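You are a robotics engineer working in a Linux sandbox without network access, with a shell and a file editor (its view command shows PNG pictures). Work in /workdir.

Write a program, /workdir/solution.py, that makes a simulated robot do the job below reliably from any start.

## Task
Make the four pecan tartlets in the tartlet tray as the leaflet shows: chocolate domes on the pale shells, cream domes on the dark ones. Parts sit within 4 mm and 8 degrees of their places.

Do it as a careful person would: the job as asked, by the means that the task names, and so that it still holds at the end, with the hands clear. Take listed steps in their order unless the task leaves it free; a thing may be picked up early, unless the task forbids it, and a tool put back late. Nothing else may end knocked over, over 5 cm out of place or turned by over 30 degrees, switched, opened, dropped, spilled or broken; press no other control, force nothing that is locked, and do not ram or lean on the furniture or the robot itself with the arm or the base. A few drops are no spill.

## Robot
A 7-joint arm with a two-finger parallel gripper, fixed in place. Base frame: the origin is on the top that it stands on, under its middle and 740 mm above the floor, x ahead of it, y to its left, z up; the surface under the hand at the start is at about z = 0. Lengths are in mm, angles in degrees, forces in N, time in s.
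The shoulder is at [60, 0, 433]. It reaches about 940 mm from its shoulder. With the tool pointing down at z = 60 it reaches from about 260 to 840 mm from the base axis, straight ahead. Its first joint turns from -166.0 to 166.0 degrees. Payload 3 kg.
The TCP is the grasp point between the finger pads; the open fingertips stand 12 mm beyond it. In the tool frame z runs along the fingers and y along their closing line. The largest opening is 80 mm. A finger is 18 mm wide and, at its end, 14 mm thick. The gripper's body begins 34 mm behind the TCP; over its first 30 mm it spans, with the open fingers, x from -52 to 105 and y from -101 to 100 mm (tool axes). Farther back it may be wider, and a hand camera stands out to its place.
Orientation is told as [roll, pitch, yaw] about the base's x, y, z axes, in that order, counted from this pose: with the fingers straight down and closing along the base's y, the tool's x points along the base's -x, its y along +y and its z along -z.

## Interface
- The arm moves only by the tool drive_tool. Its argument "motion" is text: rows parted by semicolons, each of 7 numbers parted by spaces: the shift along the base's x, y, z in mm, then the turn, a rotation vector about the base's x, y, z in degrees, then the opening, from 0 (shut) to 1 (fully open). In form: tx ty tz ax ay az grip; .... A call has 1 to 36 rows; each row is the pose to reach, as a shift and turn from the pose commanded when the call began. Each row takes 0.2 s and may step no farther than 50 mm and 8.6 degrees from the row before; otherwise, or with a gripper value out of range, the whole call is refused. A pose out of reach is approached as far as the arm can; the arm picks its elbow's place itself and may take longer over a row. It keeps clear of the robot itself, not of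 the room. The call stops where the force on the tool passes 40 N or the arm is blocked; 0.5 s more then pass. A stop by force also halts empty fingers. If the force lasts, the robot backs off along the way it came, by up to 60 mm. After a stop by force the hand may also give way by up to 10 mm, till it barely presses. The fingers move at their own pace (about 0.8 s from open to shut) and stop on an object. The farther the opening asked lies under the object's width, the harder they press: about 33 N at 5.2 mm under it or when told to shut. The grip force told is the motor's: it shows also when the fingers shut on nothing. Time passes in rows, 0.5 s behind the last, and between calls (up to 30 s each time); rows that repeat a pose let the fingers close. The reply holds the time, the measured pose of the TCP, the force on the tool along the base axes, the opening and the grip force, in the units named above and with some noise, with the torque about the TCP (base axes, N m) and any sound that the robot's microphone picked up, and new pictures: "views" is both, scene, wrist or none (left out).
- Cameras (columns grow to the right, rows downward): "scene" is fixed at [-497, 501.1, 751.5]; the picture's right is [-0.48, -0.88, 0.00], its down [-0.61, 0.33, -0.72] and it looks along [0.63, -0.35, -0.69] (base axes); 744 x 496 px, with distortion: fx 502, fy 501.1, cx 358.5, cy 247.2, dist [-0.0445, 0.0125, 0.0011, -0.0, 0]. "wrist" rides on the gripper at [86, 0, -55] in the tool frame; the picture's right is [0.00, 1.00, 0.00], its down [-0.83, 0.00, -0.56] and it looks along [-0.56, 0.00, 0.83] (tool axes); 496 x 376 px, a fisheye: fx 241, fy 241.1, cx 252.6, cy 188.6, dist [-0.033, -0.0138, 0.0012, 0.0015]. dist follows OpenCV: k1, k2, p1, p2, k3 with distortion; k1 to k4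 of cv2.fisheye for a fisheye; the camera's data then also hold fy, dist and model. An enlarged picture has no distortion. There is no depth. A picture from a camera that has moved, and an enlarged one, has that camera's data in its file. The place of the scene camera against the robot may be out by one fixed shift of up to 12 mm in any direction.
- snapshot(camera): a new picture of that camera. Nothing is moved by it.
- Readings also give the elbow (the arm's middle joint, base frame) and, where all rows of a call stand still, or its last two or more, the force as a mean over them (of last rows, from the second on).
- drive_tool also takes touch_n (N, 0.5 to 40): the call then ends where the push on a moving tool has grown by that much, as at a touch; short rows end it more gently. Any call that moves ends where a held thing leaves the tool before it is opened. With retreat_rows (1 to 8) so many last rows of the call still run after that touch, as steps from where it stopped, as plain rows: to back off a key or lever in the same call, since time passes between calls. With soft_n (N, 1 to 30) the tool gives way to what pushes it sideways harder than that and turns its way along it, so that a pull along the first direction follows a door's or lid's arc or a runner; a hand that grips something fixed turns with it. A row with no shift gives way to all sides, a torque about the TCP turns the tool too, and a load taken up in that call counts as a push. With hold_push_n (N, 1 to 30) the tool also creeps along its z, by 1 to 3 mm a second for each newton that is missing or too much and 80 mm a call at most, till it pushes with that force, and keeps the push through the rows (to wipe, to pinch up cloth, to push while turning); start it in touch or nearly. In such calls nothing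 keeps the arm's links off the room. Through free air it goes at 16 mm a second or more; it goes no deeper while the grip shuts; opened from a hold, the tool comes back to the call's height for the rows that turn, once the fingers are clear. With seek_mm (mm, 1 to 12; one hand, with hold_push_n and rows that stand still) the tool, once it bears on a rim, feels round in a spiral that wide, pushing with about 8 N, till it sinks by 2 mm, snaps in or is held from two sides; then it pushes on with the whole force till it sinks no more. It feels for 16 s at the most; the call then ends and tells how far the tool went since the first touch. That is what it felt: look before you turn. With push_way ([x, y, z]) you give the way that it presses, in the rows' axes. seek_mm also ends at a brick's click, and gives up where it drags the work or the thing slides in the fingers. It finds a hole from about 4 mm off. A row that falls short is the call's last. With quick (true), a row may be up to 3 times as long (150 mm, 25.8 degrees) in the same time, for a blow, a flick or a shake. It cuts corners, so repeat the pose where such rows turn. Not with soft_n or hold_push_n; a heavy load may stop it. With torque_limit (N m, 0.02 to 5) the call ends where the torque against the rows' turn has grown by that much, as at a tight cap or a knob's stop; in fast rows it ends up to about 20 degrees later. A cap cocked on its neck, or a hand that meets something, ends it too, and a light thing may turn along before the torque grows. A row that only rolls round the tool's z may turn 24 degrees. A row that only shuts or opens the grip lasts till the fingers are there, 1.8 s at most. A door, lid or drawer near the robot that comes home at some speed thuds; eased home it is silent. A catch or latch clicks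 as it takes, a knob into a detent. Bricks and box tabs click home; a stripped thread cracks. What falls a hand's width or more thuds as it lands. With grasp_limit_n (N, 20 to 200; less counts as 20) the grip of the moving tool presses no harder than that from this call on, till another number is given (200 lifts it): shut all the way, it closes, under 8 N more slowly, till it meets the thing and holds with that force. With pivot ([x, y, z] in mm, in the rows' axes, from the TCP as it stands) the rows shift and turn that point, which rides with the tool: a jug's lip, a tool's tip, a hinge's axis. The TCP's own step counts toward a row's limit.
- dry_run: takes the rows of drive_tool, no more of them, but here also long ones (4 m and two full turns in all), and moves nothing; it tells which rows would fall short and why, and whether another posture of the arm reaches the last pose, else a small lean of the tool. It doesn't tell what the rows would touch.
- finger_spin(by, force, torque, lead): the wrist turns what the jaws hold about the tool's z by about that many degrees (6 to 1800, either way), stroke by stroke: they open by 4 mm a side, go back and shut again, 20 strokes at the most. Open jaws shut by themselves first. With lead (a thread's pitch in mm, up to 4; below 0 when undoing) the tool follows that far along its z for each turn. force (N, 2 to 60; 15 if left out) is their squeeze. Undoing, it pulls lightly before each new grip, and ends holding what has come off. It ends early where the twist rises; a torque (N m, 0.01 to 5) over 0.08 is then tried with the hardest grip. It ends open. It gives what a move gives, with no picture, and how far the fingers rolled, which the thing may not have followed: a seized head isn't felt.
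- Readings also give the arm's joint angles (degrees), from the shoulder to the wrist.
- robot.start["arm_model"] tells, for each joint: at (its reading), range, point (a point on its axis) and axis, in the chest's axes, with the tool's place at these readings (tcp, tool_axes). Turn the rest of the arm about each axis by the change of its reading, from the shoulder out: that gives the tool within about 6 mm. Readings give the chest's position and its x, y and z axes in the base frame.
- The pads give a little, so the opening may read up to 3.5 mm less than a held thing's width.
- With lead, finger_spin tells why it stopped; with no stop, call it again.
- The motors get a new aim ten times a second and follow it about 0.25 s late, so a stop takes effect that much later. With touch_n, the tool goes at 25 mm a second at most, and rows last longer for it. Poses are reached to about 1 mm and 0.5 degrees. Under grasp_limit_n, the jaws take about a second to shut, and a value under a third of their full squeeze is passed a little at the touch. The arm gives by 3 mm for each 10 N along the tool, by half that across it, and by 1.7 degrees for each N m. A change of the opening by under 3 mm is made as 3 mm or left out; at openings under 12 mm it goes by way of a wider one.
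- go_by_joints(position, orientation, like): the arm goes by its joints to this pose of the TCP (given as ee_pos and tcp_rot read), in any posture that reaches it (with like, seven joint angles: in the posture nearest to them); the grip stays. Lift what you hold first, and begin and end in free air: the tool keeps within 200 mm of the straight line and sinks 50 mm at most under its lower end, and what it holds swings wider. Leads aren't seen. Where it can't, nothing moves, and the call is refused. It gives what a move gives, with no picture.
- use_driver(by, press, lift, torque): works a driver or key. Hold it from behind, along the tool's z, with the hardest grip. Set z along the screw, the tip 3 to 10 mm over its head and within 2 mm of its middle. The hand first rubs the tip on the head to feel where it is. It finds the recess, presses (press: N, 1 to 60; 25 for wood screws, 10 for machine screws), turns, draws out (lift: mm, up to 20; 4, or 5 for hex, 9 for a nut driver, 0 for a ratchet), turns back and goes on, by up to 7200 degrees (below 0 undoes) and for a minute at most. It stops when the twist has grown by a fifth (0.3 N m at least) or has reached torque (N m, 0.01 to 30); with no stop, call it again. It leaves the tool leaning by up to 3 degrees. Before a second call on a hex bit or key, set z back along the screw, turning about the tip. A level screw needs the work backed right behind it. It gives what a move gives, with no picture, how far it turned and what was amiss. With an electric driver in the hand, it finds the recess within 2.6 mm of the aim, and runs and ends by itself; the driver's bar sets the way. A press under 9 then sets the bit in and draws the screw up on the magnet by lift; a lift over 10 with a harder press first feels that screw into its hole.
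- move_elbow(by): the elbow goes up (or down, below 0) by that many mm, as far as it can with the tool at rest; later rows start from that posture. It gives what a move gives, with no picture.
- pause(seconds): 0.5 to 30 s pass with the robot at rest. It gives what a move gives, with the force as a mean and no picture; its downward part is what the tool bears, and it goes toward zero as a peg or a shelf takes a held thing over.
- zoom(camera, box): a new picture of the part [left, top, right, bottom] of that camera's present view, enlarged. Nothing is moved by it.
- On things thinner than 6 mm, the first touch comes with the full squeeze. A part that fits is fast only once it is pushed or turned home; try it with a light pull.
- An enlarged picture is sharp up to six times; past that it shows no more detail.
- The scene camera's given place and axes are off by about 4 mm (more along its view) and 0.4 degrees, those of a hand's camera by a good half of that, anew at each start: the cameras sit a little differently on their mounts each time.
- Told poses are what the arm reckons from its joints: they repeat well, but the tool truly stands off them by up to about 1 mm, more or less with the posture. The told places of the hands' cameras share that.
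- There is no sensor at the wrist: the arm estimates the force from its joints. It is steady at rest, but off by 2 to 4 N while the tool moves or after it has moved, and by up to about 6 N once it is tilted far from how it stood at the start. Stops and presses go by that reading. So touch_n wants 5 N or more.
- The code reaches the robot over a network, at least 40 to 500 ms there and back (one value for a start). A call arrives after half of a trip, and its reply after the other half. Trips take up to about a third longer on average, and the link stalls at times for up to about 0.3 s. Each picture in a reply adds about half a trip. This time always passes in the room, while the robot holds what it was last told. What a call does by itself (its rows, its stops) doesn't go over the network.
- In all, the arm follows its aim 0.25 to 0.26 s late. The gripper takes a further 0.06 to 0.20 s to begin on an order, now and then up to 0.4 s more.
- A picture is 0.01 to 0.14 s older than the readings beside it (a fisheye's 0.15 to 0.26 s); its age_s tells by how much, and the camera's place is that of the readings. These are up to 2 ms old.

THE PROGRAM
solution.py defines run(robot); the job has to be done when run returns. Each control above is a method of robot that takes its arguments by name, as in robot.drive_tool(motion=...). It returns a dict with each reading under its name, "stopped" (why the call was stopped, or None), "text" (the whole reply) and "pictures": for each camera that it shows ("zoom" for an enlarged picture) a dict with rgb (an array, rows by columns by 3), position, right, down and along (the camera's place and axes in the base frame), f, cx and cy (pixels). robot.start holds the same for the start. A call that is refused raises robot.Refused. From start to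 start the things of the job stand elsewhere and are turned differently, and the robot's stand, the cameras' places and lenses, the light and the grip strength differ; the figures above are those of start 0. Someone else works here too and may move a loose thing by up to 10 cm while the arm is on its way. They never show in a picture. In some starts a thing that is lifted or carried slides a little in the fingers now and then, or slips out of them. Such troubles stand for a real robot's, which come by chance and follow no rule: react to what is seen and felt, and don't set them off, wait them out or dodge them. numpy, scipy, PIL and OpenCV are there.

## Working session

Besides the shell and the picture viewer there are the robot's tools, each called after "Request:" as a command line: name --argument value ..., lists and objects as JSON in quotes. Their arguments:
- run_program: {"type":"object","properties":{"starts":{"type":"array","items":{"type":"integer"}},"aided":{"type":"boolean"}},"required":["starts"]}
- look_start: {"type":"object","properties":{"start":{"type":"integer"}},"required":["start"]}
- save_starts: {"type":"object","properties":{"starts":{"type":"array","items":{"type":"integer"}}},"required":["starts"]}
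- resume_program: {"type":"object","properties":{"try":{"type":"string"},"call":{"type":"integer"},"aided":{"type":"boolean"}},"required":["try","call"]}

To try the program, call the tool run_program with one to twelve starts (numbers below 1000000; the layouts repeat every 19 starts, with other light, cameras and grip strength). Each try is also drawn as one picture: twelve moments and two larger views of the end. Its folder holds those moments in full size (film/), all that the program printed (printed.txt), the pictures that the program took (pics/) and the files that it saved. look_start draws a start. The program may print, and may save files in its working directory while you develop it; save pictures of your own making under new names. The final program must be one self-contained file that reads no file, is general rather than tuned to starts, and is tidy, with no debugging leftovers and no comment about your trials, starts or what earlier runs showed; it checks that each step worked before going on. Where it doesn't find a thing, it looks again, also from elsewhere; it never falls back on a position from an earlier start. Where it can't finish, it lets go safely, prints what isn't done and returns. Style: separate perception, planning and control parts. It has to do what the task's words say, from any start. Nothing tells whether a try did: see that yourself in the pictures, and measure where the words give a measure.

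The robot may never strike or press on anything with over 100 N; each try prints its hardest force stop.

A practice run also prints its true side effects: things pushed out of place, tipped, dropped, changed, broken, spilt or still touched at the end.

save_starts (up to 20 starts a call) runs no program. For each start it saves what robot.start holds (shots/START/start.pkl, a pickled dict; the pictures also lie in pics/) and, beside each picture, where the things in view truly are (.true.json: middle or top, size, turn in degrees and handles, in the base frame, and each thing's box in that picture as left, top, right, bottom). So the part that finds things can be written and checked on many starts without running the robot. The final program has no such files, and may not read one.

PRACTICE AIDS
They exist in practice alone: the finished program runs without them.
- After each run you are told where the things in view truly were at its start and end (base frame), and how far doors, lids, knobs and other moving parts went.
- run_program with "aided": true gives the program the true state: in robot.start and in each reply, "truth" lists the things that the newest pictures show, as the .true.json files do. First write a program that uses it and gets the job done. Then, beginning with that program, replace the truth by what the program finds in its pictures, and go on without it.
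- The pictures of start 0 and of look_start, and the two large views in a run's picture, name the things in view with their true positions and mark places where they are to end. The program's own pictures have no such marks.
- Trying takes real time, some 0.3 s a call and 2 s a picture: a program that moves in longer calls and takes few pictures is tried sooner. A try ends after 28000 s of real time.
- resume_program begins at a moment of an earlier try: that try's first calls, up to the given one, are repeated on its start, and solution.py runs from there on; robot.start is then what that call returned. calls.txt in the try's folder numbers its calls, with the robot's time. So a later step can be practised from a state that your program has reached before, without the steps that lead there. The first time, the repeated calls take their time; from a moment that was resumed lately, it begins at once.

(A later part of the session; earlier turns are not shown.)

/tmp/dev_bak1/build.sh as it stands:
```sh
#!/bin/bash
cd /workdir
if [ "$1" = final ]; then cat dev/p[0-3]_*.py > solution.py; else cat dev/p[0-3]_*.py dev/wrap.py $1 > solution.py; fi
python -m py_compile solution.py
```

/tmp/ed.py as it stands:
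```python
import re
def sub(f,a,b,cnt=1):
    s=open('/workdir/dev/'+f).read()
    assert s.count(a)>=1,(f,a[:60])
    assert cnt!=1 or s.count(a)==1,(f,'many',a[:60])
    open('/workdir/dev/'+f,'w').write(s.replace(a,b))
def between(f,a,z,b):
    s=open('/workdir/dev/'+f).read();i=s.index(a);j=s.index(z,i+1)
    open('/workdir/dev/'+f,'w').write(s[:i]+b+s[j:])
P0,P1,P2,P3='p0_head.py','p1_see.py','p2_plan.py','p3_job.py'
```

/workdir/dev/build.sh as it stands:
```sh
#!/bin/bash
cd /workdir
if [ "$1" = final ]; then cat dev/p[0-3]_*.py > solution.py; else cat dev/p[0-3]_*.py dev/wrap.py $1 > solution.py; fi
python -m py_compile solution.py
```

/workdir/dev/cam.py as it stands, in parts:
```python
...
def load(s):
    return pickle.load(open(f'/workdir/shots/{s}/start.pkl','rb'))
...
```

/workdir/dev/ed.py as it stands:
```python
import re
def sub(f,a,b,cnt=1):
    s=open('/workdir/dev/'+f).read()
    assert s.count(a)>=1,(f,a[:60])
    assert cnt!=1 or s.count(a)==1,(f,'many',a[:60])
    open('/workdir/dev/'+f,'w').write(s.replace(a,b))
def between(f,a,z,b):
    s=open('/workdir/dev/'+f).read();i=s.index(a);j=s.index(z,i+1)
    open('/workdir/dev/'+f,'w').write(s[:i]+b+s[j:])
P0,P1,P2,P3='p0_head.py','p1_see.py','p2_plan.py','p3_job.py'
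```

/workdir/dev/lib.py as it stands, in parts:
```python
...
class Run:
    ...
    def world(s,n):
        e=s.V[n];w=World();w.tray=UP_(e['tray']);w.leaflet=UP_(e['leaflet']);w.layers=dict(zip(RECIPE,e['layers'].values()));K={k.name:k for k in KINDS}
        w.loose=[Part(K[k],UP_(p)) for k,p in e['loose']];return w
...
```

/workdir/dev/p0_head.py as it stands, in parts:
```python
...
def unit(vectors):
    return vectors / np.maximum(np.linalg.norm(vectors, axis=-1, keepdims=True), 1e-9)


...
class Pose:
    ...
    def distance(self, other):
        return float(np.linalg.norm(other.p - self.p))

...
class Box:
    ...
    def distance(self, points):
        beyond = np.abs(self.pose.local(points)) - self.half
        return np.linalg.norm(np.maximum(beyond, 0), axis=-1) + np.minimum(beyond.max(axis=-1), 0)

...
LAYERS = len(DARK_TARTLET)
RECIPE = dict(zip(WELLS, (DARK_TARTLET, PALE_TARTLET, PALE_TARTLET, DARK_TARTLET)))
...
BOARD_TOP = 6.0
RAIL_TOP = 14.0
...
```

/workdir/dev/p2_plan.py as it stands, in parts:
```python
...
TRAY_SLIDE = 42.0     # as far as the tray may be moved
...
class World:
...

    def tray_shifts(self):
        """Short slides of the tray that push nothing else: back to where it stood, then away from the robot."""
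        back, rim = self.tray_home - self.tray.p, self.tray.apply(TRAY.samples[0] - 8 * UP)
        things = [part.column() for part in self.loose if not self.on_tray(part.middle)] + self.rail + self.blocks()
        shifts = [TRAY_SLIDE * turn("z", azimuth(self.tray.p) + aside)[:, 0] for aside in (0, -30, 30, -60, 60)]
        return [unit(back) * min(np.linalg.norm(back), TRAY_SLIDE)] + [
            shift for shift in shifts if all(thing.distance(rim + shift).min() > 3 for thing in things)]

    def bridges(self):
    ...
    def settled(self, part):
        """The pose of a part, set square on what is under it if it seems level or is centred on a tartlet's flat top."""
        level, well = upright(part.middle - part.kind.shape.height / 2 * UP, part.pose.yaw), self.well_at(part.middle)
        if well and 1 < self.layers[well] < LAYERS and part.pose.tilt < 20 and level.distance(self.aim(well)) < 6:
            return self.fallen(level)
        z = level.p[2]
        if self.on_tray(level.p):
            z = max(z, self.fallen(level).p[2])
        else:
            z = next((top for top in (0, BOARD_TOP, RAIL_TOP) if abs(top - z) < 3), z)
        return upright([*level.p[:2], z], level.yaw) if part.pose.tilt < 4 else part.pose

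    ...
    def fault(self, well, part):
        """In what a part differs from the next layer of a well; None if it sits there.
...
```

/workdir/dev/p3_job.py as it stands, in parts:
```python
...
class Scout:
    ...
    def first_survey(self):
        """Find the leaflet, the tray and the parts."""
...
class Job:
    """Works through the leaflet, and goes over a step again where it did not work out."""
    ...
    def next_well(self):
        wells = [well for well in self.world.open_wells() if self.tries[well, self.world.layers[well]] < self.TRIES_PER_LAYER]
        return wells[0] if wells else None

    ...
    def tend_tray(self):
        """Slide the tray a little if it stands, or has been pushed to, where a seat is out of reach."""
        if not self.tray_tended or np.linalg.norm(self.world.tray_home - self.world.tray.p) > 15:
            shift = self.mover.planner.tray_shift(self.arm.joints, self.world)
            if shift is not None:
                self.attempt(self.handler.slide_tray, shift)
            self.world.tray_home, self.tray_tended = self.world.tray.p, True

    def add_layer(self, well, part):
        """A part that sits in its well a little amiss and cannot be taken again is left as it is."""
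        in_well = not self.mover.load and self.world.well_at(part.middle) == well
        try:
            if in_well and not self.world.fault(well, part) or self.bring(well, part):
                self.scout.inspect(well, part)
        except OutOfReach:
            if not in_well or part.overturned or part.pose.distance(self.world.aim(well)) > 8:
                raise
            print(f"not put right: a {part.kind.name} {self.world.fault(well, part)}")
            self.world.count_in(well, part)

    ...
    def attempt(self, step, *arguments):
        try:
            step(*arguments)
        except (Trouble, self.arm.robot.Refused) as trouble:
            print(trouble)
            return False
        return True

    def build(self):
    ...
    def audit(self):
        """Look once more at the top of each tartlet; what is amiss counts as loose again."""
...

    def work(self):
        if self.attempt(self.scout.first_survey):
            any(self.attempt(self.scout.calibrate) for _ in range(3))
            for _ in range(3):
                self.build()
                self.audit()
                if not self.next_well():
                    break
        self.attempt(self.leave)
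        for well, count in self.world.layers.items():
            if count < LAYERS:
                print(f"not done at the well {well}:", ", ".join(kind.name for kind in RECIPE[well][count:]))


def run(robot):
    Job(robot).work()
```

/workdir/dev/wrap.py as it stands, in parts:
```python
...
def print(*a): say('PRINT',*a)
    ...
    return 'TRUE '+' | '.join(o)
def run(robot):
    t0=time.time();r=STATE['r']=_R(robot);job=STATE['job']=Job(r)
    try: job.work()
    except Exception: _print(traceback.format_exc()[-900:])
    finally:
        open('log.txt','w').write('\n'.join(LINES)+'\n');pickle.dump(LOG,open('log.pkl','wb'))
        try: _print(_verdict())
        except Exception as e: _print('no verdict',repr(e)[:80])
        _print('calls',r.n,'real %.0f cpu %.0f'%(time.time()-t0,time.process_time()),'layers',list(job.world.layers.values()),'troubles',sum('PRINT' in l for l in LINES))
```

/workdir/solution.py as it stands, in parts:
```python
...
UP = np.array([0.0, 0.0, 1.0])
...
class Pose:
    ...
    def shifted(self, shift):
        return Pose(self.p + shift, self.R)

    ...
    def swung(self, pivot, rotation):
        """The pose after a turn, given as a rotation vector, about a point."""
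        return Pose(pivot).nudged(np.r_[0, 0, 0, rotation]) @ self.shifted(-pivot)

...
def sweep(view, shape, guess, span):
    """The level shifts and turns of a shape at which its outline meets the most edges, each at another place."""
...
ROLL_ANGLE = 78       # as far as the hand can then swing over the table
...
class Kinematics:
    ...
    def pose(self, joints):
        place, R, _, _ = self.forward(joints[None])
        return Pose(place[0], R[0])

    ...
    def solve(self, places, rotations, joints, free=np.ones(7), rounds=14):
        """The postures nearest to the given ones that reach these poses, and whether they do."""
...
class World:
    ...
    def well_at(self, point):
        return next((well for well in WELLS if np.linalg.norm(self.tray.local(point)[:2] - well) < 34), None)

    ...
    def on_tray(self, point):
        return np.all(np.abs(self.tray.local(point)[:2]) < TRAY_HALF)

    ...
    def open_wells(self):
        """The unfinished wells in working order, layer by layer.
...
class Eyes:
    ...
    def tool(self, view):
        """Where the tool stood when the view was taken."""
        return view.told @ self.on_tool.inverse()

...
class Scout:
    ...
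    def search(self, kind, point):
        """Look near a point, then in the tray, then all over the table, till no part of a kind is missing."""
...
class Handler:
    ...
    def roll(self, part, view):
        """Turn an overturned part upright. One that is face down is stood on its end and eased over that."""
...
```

```bash
cd /workdir; mkdir -p bak/d; cp dev/p?_*.py bak/d/; cd dev; python - <<'E'
from ed import *
sub(P2,"""        return [unit(back) * min(np.linalg.norm(back), TRAY_SLIDE)] + [
            shift for shift in shifts if all(thing.distance(rim + shift).min() > 3 for thing in things)]
""","""        shifts = [shift for shift in shifts if all(thing.distance(rim + shift).min() > 3 for thing in things)]
        return [unit(back) * min(np.linalg.norm(back), TRAY_SLIDE), *shifts] if self.tray_pushed() else shifts
""")
sub(P2,"""    def tray_shifts(self):""","""    def tray_pushed(self):
        return np.linalg.norm(self.tray_home - self.tray.p) > 15

    def tray_shifts(self):""")
sub(P3,"np.linalg.norm(self.world.tray_home - self.world.tray.p) > 15:","self.world.tray_pushed():")
sub(P3,"if not in_well or part.overturned or","if not in_well or self.mover.load or part.overturned or")
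sub(P2,"if abs(top - z) < 3), z)","if -2.2 < z - top < 3.8), z)")
between(P3,"    def work(self):","def run(robot):",'''    def work(self):
        self.scout.first_survey()
        any(self.attempt(self.scout.calibrate) for _ in range(3))
        for _ in range(3):
            self.build()
            self.audit()
            if not self.next_well():
                break

    def report(self):
        for well, count in self.world.layers.items():
            if count < LAYERS:
                print(f"not done at the well {well}:", ", ".join(kind.name for kind in RECIPE[well][count:]))


''')
sub(P3,"""    Job(robot).work()""","""    job = Job(robot)
    try:
        job.attempt(job.work)
    finally:
        job.attempt(job.leave)
        job.report()""")
E
cat wrap.py; cat tr.sh
```

```text
# ---- dev logging ----
import pickle, time, traceback
_NAMES={'plain tartlet shell':PALE_SHELL,'cocoa tartlet shell':DARK_SHELL,'pecan filling disc':FILLING,'bourbon cream dome':CREAM_DOME,'chocolate dome':CHOCOLATE_DOME,'pecan half':PECAN}
LOG=[];LINES=[];STATE={}
np.set_printoptions(precision=1,suppress=True,linewidth=200)
def say(*a): LINES.append('[%d] '%STATE['r'].n+' '.join(str(x) for x in a))
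def _P(p): return None if p is None else (p.p.copy(),p.R.copy())
def _B(B): return [(_P(b.pose),b.half) if isinstance(b,Box) else (b.centre,b.radius,b.top) for b in B]
class _R:
    def __init__(s,r): s.r=r;s.start=r.start;s.Refused=r.Refused;s.n=0;s.truth=None;s.clock=0
    def __getattr__(s,k):
        f=getattr(s.r,k)
        def g(**kw):
            s.n+=1
            if s.n>STATE.get('cap',1500): raise RuntimeError('call cap')
            try: r=f(**kw)
            except s.r.Refused as e:
                say('REFUSED',k,str(e)[:30],np.round(kw.get('position',0)),np.round(kw.get('like',0)));LOG.append(dict(t='refused',n=s.n,kw=kw,joints=STATE['job'].arm.joints));raise
            if r.get('truth'): s.truth=r['truth']
            s.clock=r.get('clock',s.clock)
            if r.get('stopped'): say('STOP',k,r['stopped'][:75],r.get('ee_pos'),r.get('wrist_force'),r.get('grip_force'))
            extra=[l for l in r['text'].split('\n') if any(w in l for w in('sound','out of reach','heard','thud','crack'))]
            if extra: say('TEXT',' | '.join(extra)[:260])
            if k=='go_by_joints' and np.abs(np.subtract(r['joint angles'],kw['like']))[[1,3,4,5,6]].max()>14: say('LIKE',np.round(kw['like']),r['joint angles'])
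            LOG.append(dict(t='call',n=s.n,k=k,kw=kw,r={a:b for a,b in r.items() if a not in('pictures','truth')}))
            return r
        return g
_view0=Eyes._view
def _view(self,picture,things):
    v=_view0(self,picture,things);point=None;r=STATE['r'];v.n=r.n;v.truth=r.truth;J=STATE['job'];L=J.mover.load
    LOG.append(dict(t='view',n=r.n,pic={k:x for k,x in picture.items() if k!='rgb'},mount=_P(self.mount),tool=_P(self.tool(v)),width=self.arm.width,point=point,blocks=_B(v.blocks),truth=r.truth,joints=self.arm.joints,table=J.scout.table,
        tray=_P(J.world.tray),leaflet=_P(J.world.leaflet),layers=dict(J.world.layers),loose=[(p.kind.name,_P(p.pose)) for p in J.world.loose],load=L and (L.part.kind.name,_P(L.pose)),
        stack=[f.name for f in traceback.extract_stack()[-6:-1]]))
    return v
Eyes._view=_view
_fit0=fit_part
_fl0=fit_load
def fit_load(view,shape,guess,tool): return _note(_fl0(view,shape,guess,tool),'watch_load',[view],shape,guess,(),{})
def fit_part(views,shape,guess,*a,**kw):
    f=_fit0(views,shape,guess,*a,**kw);st=[x.name for x in traceback.extract_stack()]
    return f if st[-2]=='fit_load' else _note(f,st[-3] if st[-2]=='fit' else st[-4] if st[-2]=='fit_pecan' else st[-2],views,shape,guess,a,kw)
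def _note(f,who,views,shape,guess,a,kw):
    kind=[k for k in KINDS if k.shape.points is shape.points][0]
    mid=f.pose.apply(shape.height/2*UP);T=[t for t in views[-1].truth or [] if _NAMES.get(t['name']) is kind]
    t=min(T,key=lambda t:np.linalg.norm(t['centre']-mid),default=None)
    if t and np.linalg.norm(t['centre']-mid)>25: t=None
    W=STATE['job'].world;x=()
    if who=='inspect':
        w=W.well_at(mid) or (0,0);x=('off',W.tray.local(mid)-[*w,kind.seat+shape.height/2],'yaw %.1f'%((f.pose.yaw-W.tray.yaw+90)%180-90) if not shape.round else '',kind.name,w)
    say(who,len(views),'sup %.2f/%.2f'%(f.support,f.latest),'at',f.pose.p,'tilt %.1f'%f.pose.tilt,'d %.1f/%.1f'%(guess.distance(f.pose),guess.angle(f.pose)),*(('err',mid-t['centre'],'T',t.get('tilt'),'dyaw %.1f'%((f.pose.yaw-t['yaw']+90)%180-90) if not shape.round else '') if t else ()),*x,'F%.1f'%STATE['job'].arm.squeeze if who=='watch_load' else '')
    LOG.append(dict(t='fit',who=who,views=[v.n for v in views],guess=_P(guess),pose=_P(f.pose),support=f.support,latest=f.latest,truth=t,kind=[kind.name],edge=shape.edge,backs=[(_B([b])[0],e) for b,e in shape.backdrops],args=(a,kw)))
    return f
_fp0=fit_pose
def fit_pose(views,shape,guess,*a,**kw):
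    f=_fp0(views,shape,guess,*a,**kw)
    if shape is TRAY and traceback.extract_stack()[-2].name=='check_tray': say('tray sup %.2f share %.2f'%(f.support,f.share),f.pose.p,'%.1f'%f.pose.yaw)
    return f
def _after(cls,name,fn):
    f0=getattr(cls,name)
    def f(self,*a,**kw):
        r=f0(self,*a,**kw);fn(self,r,*a);return r
    f.__name__=name;setattr(cls,name,f)
def _g(s,r,w):
    o=[];
    for e in LOG[::-1]:
        if e['t']!='call' or e['k']!='drive_tool' or e['kw']['motion'].count(';')!=1: break
        ask=float(e['kw']['motion'].split()[-1])*80
        if ask<w+1: o.append('%.1f>%.1f/%.1f'%(ask,e['r']['gripper_width'],e['r']['grip_force']))
    say('GRIP',r,*o[::-1])
_after(Arm,'grip',_g)
_after(Planner,'grasps',lambda s,r,q,part,*a: say('== grasps',part.kind.name,np.round(part.pose.p),len(r),*((np.int32(r[0].joints),'lean %.0f'%angle_between(r[0].hold.R[:,2],-UP),'w',r[0].width,'cost %.1f'%r[0].cost) if r else ())))
_after(Planner,'seatings',lambda s,r,q,seat,*a: traceback.extract_stack()[-4].name=='carry' and say('seatings',seat.p,len(r),*((np.int32(r[0].joints),'cost %.1f'%r[0].cost) if r else ())))
_after(Planner,'route',lambda s,r,a,b,*x: r is None and say('NO ROUTE',np.round(a),np.round(b)))
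_after(Scout,'calibrate',lambda s,r: say('MOUNT',np.round(Pose().step_to(s.eyes.mount),2).tolist()))
_after(Scout,'first_survey',lambda s,r: say('SURVEY tray',s.world.tray.p,'%.1f'%s.world.tray.yaw,'mount',s.eyes.mount.p,'loose',len(s.world.loose)))
_print=print
def print(*a): say('PRINT',*a)
def _verdict():
    TT=[e['truth'] for e in LOG if e['t']=='view' and e['truth']][::-1]
    if not TT: return ''
    t=next(t for T in TT for t in T if t['name']=='tartlet tray');F=upright([*t['centre'][:2],0],t['yaw']);o=[]
    for L in range(4):
        x=[]
        for w in WELLS:
            k=RECIPE[w][L];c=F.apply([*w,k.seat+k.shape.height/2])
            t=next((t for T in TT for t in T if _NAMES.get(t['name']) is k and np.linalg.norm(t['centre']-c)<20),None)
            x.append('-' if t is None else '%.1f'%np.linalg.norm(t['centre']-c)+('t%d'%t['tilt'] if (t.get('tilt') or 0)>1 else '')+('y%d'%abs((t['yaw']-F.yaw+90)%180-90) if k is PECAN else ''))
        o.append(' '.join(x))
    return 'TRUE '+' | '.join(o)
def run(robot):
    t0=time.time();r=STATE['r']=_R(robot);job=STATE['job']=Job(r)
    try: job.work()
    except Exception: _print(traceback.format_exc()[-900:])
    finally:
        open('log.txt','w').write('\n'.join(LINES)+'\n');pickle.dump(LOG,open('log.pkl','wb'))
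        try: _print(_verdict())
        except Exception as e: _print('no verdict',repr(e)[:80])
        _print('calls',r.n,'real %.0f cpu %.0f'%(time.time()-t0,time.process_time()),'layers',list(job.world.layers.values()),'troubles',sum('PRINT' in l for l in LINES))
#!/bin/bash
# troubles of runs, repeated lines folded
for d in /workdir/runs/$1*; do echo "## $(basename $d)"; grep -E "PRINT|STOP|NO ROUTE|LIKE|TEXT" $d/log.txt | grep -vE "drive_tool stopped in row [12]: the held thing left.* [1-9][0-9]*\.[0-9]$" | sed -E 's/the commanded pose is now.*(\[[^]]*\] \[[^]]*\] [0-9.]+)$/\1/' | cut -c1-${2:-140} | awk '{k=$0; sub(/^\[[0-9]+\] /,"",k); if(k==p){n++} else {if(n)printf " (+%d)",n; if(NR>1)printf "\n"; printf "%s",$0; n=0}; p=k} END{if(n)printf " (+%d)",n; printf "\n"}' | head -${3:-14}; done
```

```bash
cd /workdir/dev; python - <<'E'
from ed import *
sub(P2,"z = next((top for top in (0, BOARD_TOP, RAIL_TOP) if -2.2 < z - top < 3.8), z)","z = next((top for top in (0, BOARD_TOP, RAIL_TOP) if -3 < z - top < 3.8), z)")
sub(P3,'''print(f"not put right: a {part.kind.name} {self.world.fault(well, part)}")''','''print(f"left as it is: a {part.kind.name}", self.world.fault(well, part) or "that could not be inspected")''')
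sub('wrap.py',"""    try: job.work()
    except Exception""","""    try:
        try: job.attempt(job.work)
        finally: job.attempt(job.leave);job.report()
    except Exception""")
E
cd ..; python - <<'E'
import glob,pickle,numpy as np
Z={}
for d in sorted(glob.glob('runs/04[1-6]_*')):
    try: L=pickle.load(open(d+'/log.pkl','rb'))
    except Exception as e: continue
    for e in L:
        if e['t']=='fit' and e['who']=='locate' and e['truth'] and e['support']>.6:
            t=e['truth'];h={'pale shell':19,'dark shell':19,'filling disc':15,'cream dome':18,'chocolate dome':18,'pecan half':10}[e['kind'][0]]
            p,R=e['pose'];z=(p+R[:,2]*h/2)[2]-h/2
            Z.setdefault((e['kind'][0],round(t['centre'][2]-h/2)),[]).append(z)
for k,v in sorted(Z.items()):
    if len(v)>8: print(k,len(v),np.round(np.percentile(v,[0,1,50,99,100]),1))
E
dev/build.sh
```

```text
('chocolate dome', 0) 129 [-0.9 -0.8  0.4  1.6  1.6]
('chocolate dome', 3) 28 [2.5 2.5 3.5 4.5 4.5]
('chocolate dome', 4) 58 [2.6 2.6 3.8 4.6 4.6]
('chocolate dome', 5) 27 [3.8 3.9 4.8 6.1 6.1]
('chocolate dome', 6) 54 [4.6 4.8 5.9 6.9 6.9]
('chocolate dome', 26) 32 [26.2 26.2 28.2 30.2 30.2]
('cream dome', 0) 117 [-0.2  0.1  0.9  2.2  2.2]
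('cream dome', 3) 20 [3.  3.  3.8 5.6 5.6]
('cream dome', 4) 32 [4.1 4.2 5.  6.2 6.2]
('cream dome', 5) 20 [5.5 5.5 5.8 7.2 7.2]
('cream dome', 6) 102 [5.7 5.7 6.5 7.  7.3]
('cream dome', 26) 15 [26.2 26.2 27.  28.1 28.2]
('dark shell', 0) 172 [0.  0.2 1.2 3.3 3.5]
('dark shell', 4) 15 [3.6 3.6 4.8 6.4 6.4]
('dark shell', 6) 112 [6.1 6.2 7.1 8.3 8.4]
('filling disc', 0) 261 [-0.2  0.3  1.3  2.9  3.1]
('filling disc', 4) 106 [4.1 4.2 4.9 6.2 6.7]
('filling disc', 6) 219 [5.4 5.7 7.  7.8 8.2]
('pale shell', 0) 166 [0.1 0.3 1.3 3.4 3.6]
('pale shell', 4) 12 [4.3 4.4 5.4 5.6 5.6]
('pale shell', 6) 137 [5.6 5.6 7.  8.4 8.5]
('pecan half', 0) 12 [-0.6 -0.5  2.2  2.7  2.7]
('pecan half', 6) 21 [ 6.1  6.1  7.4 10.4 10.8]
('pecan half', 14) 489 [12.4 13.8 14.7 16.  16.1]
('pecan half', 44) 21 [43.8 43.8 44.3 46.2 46.4]
```

```bash
cd /workdir; dev/build.sh final; python - <<'E'
import ast,re,collections
s=open('solution.py').read();t=ast.parse(s)
names=collections.Counter(re.findall(r'[A-Za-z_]\w*',s))
for n in ast.walk(t):
    if isinstance(n,(ast.FunctionDef,ast.ClassDef)) and names[n.name]<2: print('unused def',n.name)
    if isinstance(n,ast.Assign):
        for x in ast.walk(n.targets[0]):
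            if isinstance(x,ast.Name) and names[x.id]<2: print('unused',x.id)
            if isinstance(x,ast.Attribute) and names[x.attr]<2: print('unused attr',x.attr)
    if isinstance(n,ast.FunctionDef):
        body=' '.join(ast.unparse(b) for b in n.body)
        for a in n.args.args:
            if a.arg not in('self',) and not re.search(r'\b'+a.arg+r'\b',body): print('unused arg',n.name,a.arg)
    if isinstance(n,(ast.Import,ast.ImportFrom)):
        for a in n.names:
            if names[(a.asname or a.name)]<2: print('unused import',a.name)
print(len(s.split('\n')),max(map(len,s.split('\n'))),[i+1 for i,l in enumerate(s.split('\n')) if len(l)>125])
E
grep -n "#" solution.py | grep -v "^[0-9]*:# ---" ; grep -nE "open\(|truth|pickle|start [0-9]|trial|debug" solution.py; ls runs/046_start82; cat runs/046_start82/printed.txt | head -40
```

```text
unused def run
unused def __matmul__
unused arg outline pose
unused arg outline eye
unused def __post_init__
unused attr half_width
2053 127 [1060, 1238, 1355, 1946]
18:# Geometry and models of the things
211:# Colours are (log brightness, log red over blue, log green over magenta). An edge is told by weights
212:# on the colour just inside less the colour just outside.
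217:BRIDGE_WIDTH = 41.0  # as two fingers feel it that stand in neighbouring wells
241:    colour: tuple       # against the table
242:    patch: float        # radius of the patch of that colour
243:    spread: tuple       # of the colour and of that radius, from view to view
244:    grips: tuple        # (turn of the closing line from the part's y, width between the pads)
245:    tip_height: float   # of the fingertips over the part's underside
246:    hold_height: float  # of the line where the pads bear
247:    seat: float         # height of the underside in the finished tartlet
248:    tip_limit: float    # how far over the seat the fingertips have to stay
254:GLOSSY_DOME_RINGS = [(radius - 0.4, height) for radius, height in DOME_RINGS]  # its rim mirrors the backdrop
277:# The leaflet's tartlets, from the bottom up, by their wells in the tray's frame; pecans lie along its x.
286:RAIL_LENGTH = 300.0  # it bears the pecans, evenly spaced
288:# The leaflet's frame lies on its sheet, in the middle of the lower edge, with y up the sheet.
295:# The robot's own stand: plate, pedestal, first link and post.
299:SELF_GUARD = Column(ARM_AXIS, 91, 200)  # where the robot will not take its hand
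308:    setbacks: list = field(default_factory=list)  # the tool's poses where a step with this part failed
345:# Perception
365:        self.play = 0.004  # how far the view may be off, as a share of the distance
462:    support: float = 0.0  # share of the visible outline that was found in the pictures
463:    latest: float = 0.0   # the same for the last view that shows any of it
464:    share: float = 0.0    # share of the outline that the best view shows
676:    misfits: np.ndarray  # for each kind
744:# Planning
748:FINGER_PLAY = 14.0    # how much wider than a part the fingers stand while they go round it
749:CARRY_LEVEL = 36.0    # just over the loose parts
751:HIGH_LEVEL = 120.0    # over the robot's plate
754:SURVEY_TOURS = ((380, 0), (330, 21), (420, -21))  # radius, and shift of the angles
755:ROLL_LEAN = -50       # of the hand as it takes a pecan to roll it
756:ROLL_ANGLE = 78       # as far as the hand can then swing over the table
757:ROLL_OVER_END = ((-16, 15.0), (-7, 14.3), (1, 10.8))  # the way of its middle from there: onward, and over the table
758:TRAY_SLIDE = 42.0     # as far as the tray may be moved
898:    hold: Pose          # of the tool, in the frame of the part or the seat
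899:    way: np.ndarray     # from there towards the hover, for each millimetre of height
900:    joints: np.ndarray  # at the hover
911:        self.offsets = {}      # by well and layer: how far a part was seen to sit off its seat
912:        self.trims = {}        # by well and layer: what to allow for after a part came to sit amiss
913:        self.sightings = []    # everywhere that a part has been seen
914:        self.vacated = []      # flat places from which one was taken
915:        self.duds = []         # what was taken for a part, but was not there on a closer look
917:        self.tray_home = None  # where the tray stood before anyone pushed it
1144:        self.refused = []  # poses to which the robot would not go
1379:# Control
1516:    pose: Pose          # in the tool's frame
1518:    slack: float = 0.0  # how much of a tilt in the fingers is left for the part to settle by itself
1540:        self.way_out = UP  # from where the hand is at work, for each millimetre of height
1604:# The job
calls.txt
film
film.png
log.pkl
log.txt
pics
printed.txt
solution.py
TRUE 1.0 1.3 1.9 0.9 | 1.6 0.2 2.3 1.0 | 2.4 2.0 1.3 1.9 | 17.2y0 2.0y0 2.0y1 1.9y0
calls 641 real 511 cpu 51 layers [4, 4, 4, 4] troubles 1
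```

```bash
cd /workdir; grep -n half_width dev/*.py | head; sed -n '1060p;1238p;1355p;1946p' solution.py
```

```text
dev/p0_head.py:145:        self.half_width = max(ring[-2] for ring in rings)
            return (self.well_at(part.middle) != well, 2 * part.doubtful - 3 * self.on_tray(part.middle) + len(part.setbacks),
            sweep = [tool.swung(part.middle, -angle * tool.R[:, 1]).shifted(7 * UP) for angle in np.linspace(0, ROLL_ANGLE, 5)]
        drawn_in = [[np.r_[end[0], pitch, 0, 145, end[4], 35 - pitch, end[6]] for end in (start, goal)] for pitch in (10, -15)]
        wells = [well for well in self.world.open_wells() if self.tries[well, self.world.layers[well]] < self.TRIES_PER_LAYER]
```

```bash
cd /workdir/dev; python - <<'E'
from ed import *
sub(P0,"        self.half_width = max(ring[-2] for ring in rings)\n","")
sub(P2,"""            return (self.well_at(part.middle) != well, 2 * part.doubtful - 3 * self.on_tray(part.middle) + len(part.setbacks),
                    part.pose.distance(self.tray))""","""            handicap = 2 * part.doubtful - 3 * self.on_tray(part.middle) + len(part.setbacks)
            return self.well_at(part.middle) != well, handicap, part.pose.distance(self.tray)""")
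sub(P2,"""            sweep = [tool.swung(part.middle, -angle * tool.R[:, 1]).shifted(7 * UP) for angle in np.linspace(0, ROLL_ANGLE, 5)]
            joints, found = self.kinematics.solve(np.array([pose.p for pose in sweep]), np.array([pose.R for pose in sweep]),
                                                  np.tile(roll.joints, (len(sweep), 1)))
            ends_face_down = (sweep[-1].R @""","""            arc = [tool.swung(part.middle, -angle * tool.R[:, 1]).shifted(7 * UP)
                   for angle in np.linspace(0, ROLL_ANGLE, 5)]
            joints, found = self.kinematics.solve(np.array([pose.p for pose in arc]), np.array([pose.R for pose in arc]),
                                                  np.tile(roll.joints, (len(arc), 1)))
            ends_face_down = (arc[-1].R @""")
sub(P2,"""        drawn_in = [[np.r_[end[0], pitch, 0, 145, end[4], 35 - pitch, end[6]] for end in (start, goal)] for pitch in (10, -15)]""",
"""        drawn_in = [[np.r_[end[0], pitch, 0, 145, end[4], 35 - pitch, end[6]] for end in (start, goal)]
                    for pitch in (10, -15)]""")
sub(P3,"""        wells = [well for well in self.world.open_wells() if self.tries[well, self.world.layers[well]] < self.TRIES_PER_LAYER]
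        return wells[0] if wells else None""","""        return next((well for well in self.world.open_wells()
                     if self.tries[well, self.world.layers[well]] < self.TRIES_PER_LAYER), None)""")
E
cd ..; dev/build.sh final; awk 'length>120' solution.py | wc -l
```

```text
19
```

Request:
run_program --starts '[100,101,102,103,104]'

```text
start 100: the program ran to its end; ended at 805 s after 615 calls; force stops 0; side effects: none; picture: runs/047_start100/film.png
truly, at the start (base frame, mm): tartlet tray middle [239.0, 131.0, 8.0], turned -88.0 degrees; plain tartlet shell middle [465.0, 597.0, 10.0], turned -45.0 degrees; chocolate dome middle [231.0, -413.0, 9.0], turned -59.0 degrees; pecan half middle [215.0, -58.0, 19.0], turned -86.0 degrees; cocoa tartlet shell middle [272.0, 314.0, 16.0], turned -108.0 degrees; pecan filling disc middle [240.0, 495.0, 14.0], turned -136.0 degrees; bourbon cream dome middle [322.0, -73.0, 15.0], turned -36.0 degrees; pecan half middle [215.0, -133.0, 19.0], turned -94.0 degrees; pecan filling disc middle [198.0, 622.0, 12.0], turned -7.0 degrees; bourbon cream dome middle [348.0, -144.0, 15.0], turned 85.0 degrees; pecan half middle [215.0, -207.0, 19.0], turned -86.0 degrees; plain tartlet shell middle [259.0, 414.0, 16.0], turned -95.0 degrees; chocolate dome middle [462.0, -216.0, 9.0], turned -76.0 degrees; pecan half middle [215.0, -282.0, 19.0], turned -94.0 degrees; leaflet middle [510.0, 263.0, 133.0], turned -76.0 degrees; garnish board middle [260.0, -170.0, 7.0], turned -90.0 degrees
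truly, at the end (base frame, mm): tartlet tray middle [239.0, 131.0, 8.0], turned -88.0 degrees; plain tartlet shell middle [295.0, 89.0, 17.0], turned -34.0 degrees; pecan filling disc middle [296.0, 90.0, 19.0], turned -115.0 degrees; chocolate dome middle [296.0, 88.0, 35.0], turned -138.0 degrees; pecan half middle [204.0, 175.0, 49.0], turned -89.0 degrees; cocoa tartlet shell middle [205.0, 85.0, 17.0], turned -52.0 degrees; pecan filling disc middle [206.0, 86.0, 19.0], turned -40.0 degrees; bourbon cream dome middle [206.0, 85.0, 35.0], turned -60.0 degrees; pecan half middle [205.0, 86.0, 49.0], turned -88.0 degrees; cocoa tartlet shell middle [294.0, 178.0, 17.0], turned -51.0 degrees; pecan filling disc middle [294.0, 178.0, 19.0], turned 86.0 degrees; bourbon cream dome middle [293.0, 177.0, 35.0], turned 86.0 degrees; pecan half middle [293.0, 177.0, 49.0], turned 92.0 degrees; plain tartlet shell middle [203.0, 175.0, 17.0], turned -144.0 degrees; pecan filling disc middle [203.0, 175.0, 19.0], turned -159.0 degrees; chocolate dome middle [203.0, 175.0, 35.0], turned 81.0 degrees

start 101: the program ran to its end; ended at 806 s after 682 calls; force stops 0; side effects: none; picture: runs/047_start101/film.png
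truly, at the start (base frame, mm): tartlet tray middle [272.0, 222.0, 8.0], turned -89.0 degrees; plain tartlet shell middle [160.0, 606.0, 15.0], turned -132.0 degrees; pecan filling disc middle [282.0, 582.0, 14.0], turned 60.0 degrees; chocolate dome middle [335.0, -98.0, 13.0], turned -44.0 degrees; pecan half middle [189.0, 2.0, 19.0], turned -87.0 degrees; cocoa tartlet shell middle [218.0, 391.0, 16.0], turned -81.0 degrees; pecan filling disc middle [146.0, 500.0, 11.0], turned 91.0 degrees; bourbon cream dome middle [262.0, -191.0, 15.0], turned -88.0 degrees; pecan half middle [188.0, -73.0, 19.0], turned -95.0 degrees; cocoa tartlet shell middle [406.0, 629.0, 10.0], turned -104.0 degrees; pecan filling disc middle [347.0, 487.0, 14.0], turned -95.0 degrees; pecan half middle [187.0, -147.0, 19.0], turned -87.0 degrees; plain tartlet shell middle [101.0, 288.0, 10.0], turned -94.0 degrees; pecan filling disc middle [393.0, 721.0, 8.0], turned 41.0 degrees; chocolate dome middle [238.0, -267.0, 15.0], turned -180.0 degrees; pecan half middle [185.0, -222.0, 19.0], turned -95.0 degrees
truly, at the end (base frame, mm): tartlet tray middle [272.0, 222.0, 8.0], turned -89.0 degrees; plain tartlet shell middle [328.0, 177.0, 17.0], turned -104.0 degrees; pecan filling disc middle [327.0, 267.0, 19.0], turned 100.0 degrees; chocolate dome middle [238.0, 266.0, 35.0], turned -93.0 degrees; pecan half middle [238.0, 175.0, 49.0], turned -89.0 degrees; cocoa tartlet shell middle [238.0, 175.0, 17.0], turned 5.0 degrees; pecan filling disc middle [238.0, 266.0, 19.0], turned 127.0 degrees; bourbon cream dome middle [239.0, 175.0, 35.0], turned 26.0 degrees; pecan half middle [236.0, 267.0, 49.0], turned -88.0 degrees; cocoa tartlet shell middle [326.0, 268.0, 17.0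], turned -75.0 degrees; pecan filling disc middle [237.0, 176.0, 19.0], turned -99.0 degrees; bourbon cream dome middle [327.0, 267.0, 35.0], turned 64.0 degrees; pecan half middle [331.0, 178.0, 49.0], turned 91.0 degrees; plain tartlet shell middle [238.0, 265.0, 17.0], turned -102.0 degrees; pecan filling disc middle [329.0, 178.0, 19.0], turned 164.0 degrees; chocolate dome middle [332.0, 178.0, 35.0], turned 162.0 degrees
a cream dome slipped out of the fingers
a cream dome is not where it was seen
a chocolate dome sits 3.9 mm and 0 degrees off its place
a chocolate dome sits 3.2 mm and 0 degrees off its place
a chocolate dome sits 3.3 mm and 0 degrees off its place

start 102: the program ran to its end; ended at 840 s after 644 calls; force stops 0; side effects: none; picture: runs/047_start102/film.png
truly, at the start (base frame, mm): tartlet tray middle [274.0, 28.0, 8.0], turned -87.0 degrees; plain tartlet shell middle [447.0, 536.0, 10.0], turned -165.0 degrees; pecan filling disc middle [133.0, 517.0, 11.0], turned 113.0 degrees; pecan half middle [204.0, -153.0, 19.0], turned -88.0 degrees; cocoa tartlet shell middle [101.0, 290.0, 14.0], turned 89.0 degrees; pecan filling disc middle [385.0, 253.0, 8.0], turned 106.0 degrees; bourbon cream dome middle [522.0, -326.0, 9.0], turned -162.0 degrees; pecan half middle [202.0, -228.0, 19.0], turned -96.0 degrees; cocoa tartlet shell middle [255.0, 314.0, 16.0], turned -176.0 degrees; pecan filling disc middle [363.0, 418.0, 8.0], turned 98.0 degrees; bourbon cream dome middle [433.0, -243.0, 9.0], turned -21.0 degrees; plain tartlet shell middle [191.0, 189.0, 16.0], turned 66.0 degrees; pecan filling disc middle [226.0, 461.0, 14.0], turned 132.0 degrees; chocolate dome middle [352.0, -330.0, 13.0], turned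 -130.0 degrees; garnish board middle [246.0, -266.0, 7.0], turned -92.0 degrees; leaflet middle [571.0, 137.0, 133.0], turned -96.0 degrees
truly, at the end (base frame, mm): tartlet tray middle [274.0, 28.0, 8.0], turned -87.0 degrees; plain tartlet shell middle [332.0, -12.0, 17.0], turned -92.0 degrees; pecan filling disc middle [333.0, -12.0, 19.0], turned -129.0 degrees; chocolate dome middle [333.0, -12.0, 35.0], turned -139.0 degrees; pecan half middle [239.0, 72.0, 49.0], turned -87.0 degrees; cocoa tartlet shell middle [328.0, 77.0, 17.0], turned 44.0 degrees; pecan filling disc middle [239.0, 72.0, 19.0], turned -46.0 degrees; bourbon cream dome middle [328.0, 78.0, 35.0], turned -107.0 degrees; pecan half middle [242.0, -17.0, 49.0], turned -87.0 degrees; cocoa tartlet shell middle [243.0, -18.0, 17.0], turned 3.0 degrees; pecan filling disc middle [243.0, -18.0, 19.0], turned -91.0 degrees; bourbon cream dome middle [242.0, -17.0, 35.0], turned 150.0 degrees; pecan half middle [327.0, 78.0, 49.0], turned 93.0 degrees; plain tartlet shell middle [237.0, 71.0, 17.0], turned 68.0 degrees; pecan filling disc middle [329.0, 77.0, 19.0], turned -143.0 degrees; chocolate dome middle [240.0, 73.0, 35.0], turned 73.0 degrees
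a dark shell is not where it was seen

start 103: the program ran to its end; ended at 922 s after 703 calls; force stops 0; side effects: none; picture: runs/047_start103/film.png
truly, at the start (base frame, mm): tartlet tray middle [270.0, 144.0, 8.0], turned -87.0 degrees; plain tartlet shell middle [173.0, 671.0, 10.0], turned 72.0 degrees; pecan filling disc middle [355.0, 559.0, 12.0], turned 74.0 degrees; chocolate dome middle [247.0, -377.0, 9.0], turned 102.0 degrees; pecan half middle [191.0, -50.0, 19.0], turned -83.0 degrees; cocoa tartlet shell middle [296.0, 425.0, 16.0], turned -22.0 degrees; pecan filling disc middle [40.0, 333.0, 8.0], turned 144.0 degrees; bourbon cream dome middle [292.0, -42.0, 15.0], turned 113.0 degrees; pecan half middle [195.0, -125.0, 19.0], turned -91.0 degrees; cocoa tartlet shell middle [204.0, 317.0, 16.0], turned 179.0 degrees; pecan filling disc middle [454.0, 645.0, 8.0], turned 86.0 degrees; bourbon cream dome middle [345.0, -216.0, 14.0], turned -73.0 degrees; pecan half middle [198.0, -200.0, 19.0], turned -83.0 degrees; plain tartlet shell middle [265.0, 537.0, 16.0], turned 81.0 degrees; pecan filling disc middle [403.0, 300.0, 8.0], turned 22.0 degrees; chocolate dome middle [398.0, -100.0, 9.0], turned 118.0 degrees
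truly, at the end (base frame, mm): tartlet tray middle [270.0, 144.0, 8.0], turned -87.0 degrees; plain tartlet shell middle [327.0, 102.0, 17.0], turned 150.0 degrees; pecan filling disc middle [327.0, 102.0, 19.0], turned -37.0 degrees; chocolate dome middle [234.0, 188.0, 35.0], turned -139.0 degrees; pecan half middle [234.0, 188.0, 49.0], turned -88.0 degrees; cocoa tartlet shell middle [323.0, 192.0, 17.0], turned -43.0 degrees; pecan filling disc middle [233.0, 187.0, 19.0], turned 129.0 degrees; bourbon cream dome middle [238.0, 98.0, 35.0], turned 126.0 degrees; pecan half middle [239.0, 99.0, 49.0], turned -88.0 degrees; cocoa tartlet shell middle [237.0, 98.0, 17.0], turned -154.0 degrees; pecan filling disc middle [238.0, 98.0, 19.0], turned 151.0 degrees; bourbon cream dome middle [324.0, 193.0, 35.0], turned -67.0 degrees; pecan half middle [324.0, 192.0, 49.0], turned 93.0 degrees; plain tartlet shell middle [234.0, 188.0, 17.0], turned 101.0 degrees; pecan filling disc middle [324.0, 192.0, 19.0], turned -18.0 degrees; chocolate dome middle [330.0, 103.0, 35.0], turned -114.0 degrees
a filling disc slipped out of the fingers
a filling disc slipped out of the fingers
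a chocolate dome slipped out of the fingers
a chocolate dome sits 3.5 mm and 0 degrees off its place

start 104: the program ran to its end; ended at 744 s after 614 calls; force stops 0; side effects: none; picture: runs/047_start104/film.png
truly, at the start (base frame, mm): tartlet tray middle [245.0, 176.0, 8.0], turned -90.0 degrees; plain tartlet shell middle [34.0, 534.0, 10.0], turned 112.0 degrees; pecan filling disc middle [105.0, 693.0, 8.0], turned 16.0 degrees; chocolate dome middle [366.0, -86.0, 13.0], turned 6.0 degrees; pecan half middle [215.0, -8.0, 19.0], turned -86.0 degrees; cocoa tartlet shell middle [134.0, 425.0, 10.0], turned -1.0 degrees; pecan filling disc middle [372.0, 564.0, 11.0], turned 24.0 degrees; bourbon cream dome middle [276.0, 12.0, 15.0], turned 153.0 degrees; pecan half middle [215.0, -83.0, 19.0], turned -94.0 degrees; cocoa tartlet shell middle [228.0, 433.0, 16.0], turned -86.0 degrees; pecan filling disc middle [258.0, 331.0, 14.0], turned -24.0 degrees; bourbon cream dome middle [344.0, -239.0, 15.0], turned 176.0 degrees; pecan half middle [215.0, -157.0, 19.0], turned -86.0 degrees; plain tartlet shell middle [402.0, 342.0, 10.0], turned 175.0 degrees; pecan filling disc middle [380.0, 418.0, 8.0], turned 80.0 degrees; chocolate dome middle [267.0, -389.0, 9.0], turned 4.0 degrees
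truly, at the end (base frame, mm): tartlet tray middle [245.0, 176.0, 8.0], turned -90.0 degrees; plain tartlet shell middle [301.0, 131.0, 17.0], turned -173.0 degrees; pecan filling disc middle [301.0, 221.0, 19.0], turned -77.0 degrees; chocolate dome middle [212.0, 222.0, 35.0], turned -130.0 degrees; pecan half middle [210.0, 131.0, 49.0], turned -90.0 degrees; cocoa tartlet shell middle [302.0, 220.0, 17.0], turned 24.0 degrees; pecan filling disc middle [301.0, 132.0, 19.0], turned -98.0 degrees; bourbon cream dome middle [211.0, 131.0, 35.0], turned 163.0 degrees; pecan half middle [212.0, 221.0, 49.0], turned -90.0 degrees; cocoa tartlet shell middle [210.0, 130.0, 17.0], turned -68.0 degrees; pecan filling disc middle [211.0, 131.0, 19.0], turned 176.0 degrees; bourbon cream dome middle [300.0, 221.0, 35.0], turned 178.0 degrees; pecan half middle [301.0, 132.0, 49.0], turned -89.0 degrees; plain tartlet shell middle [211.0, 221.0, 17.0], turned 57.0 degrees; pecan filling disc middle [212.0, 222.0, 19.0], turned -102.0 degrees; chocolate dome middle [302.0, 132.0, 35.0], turned -115.0 degrees
```

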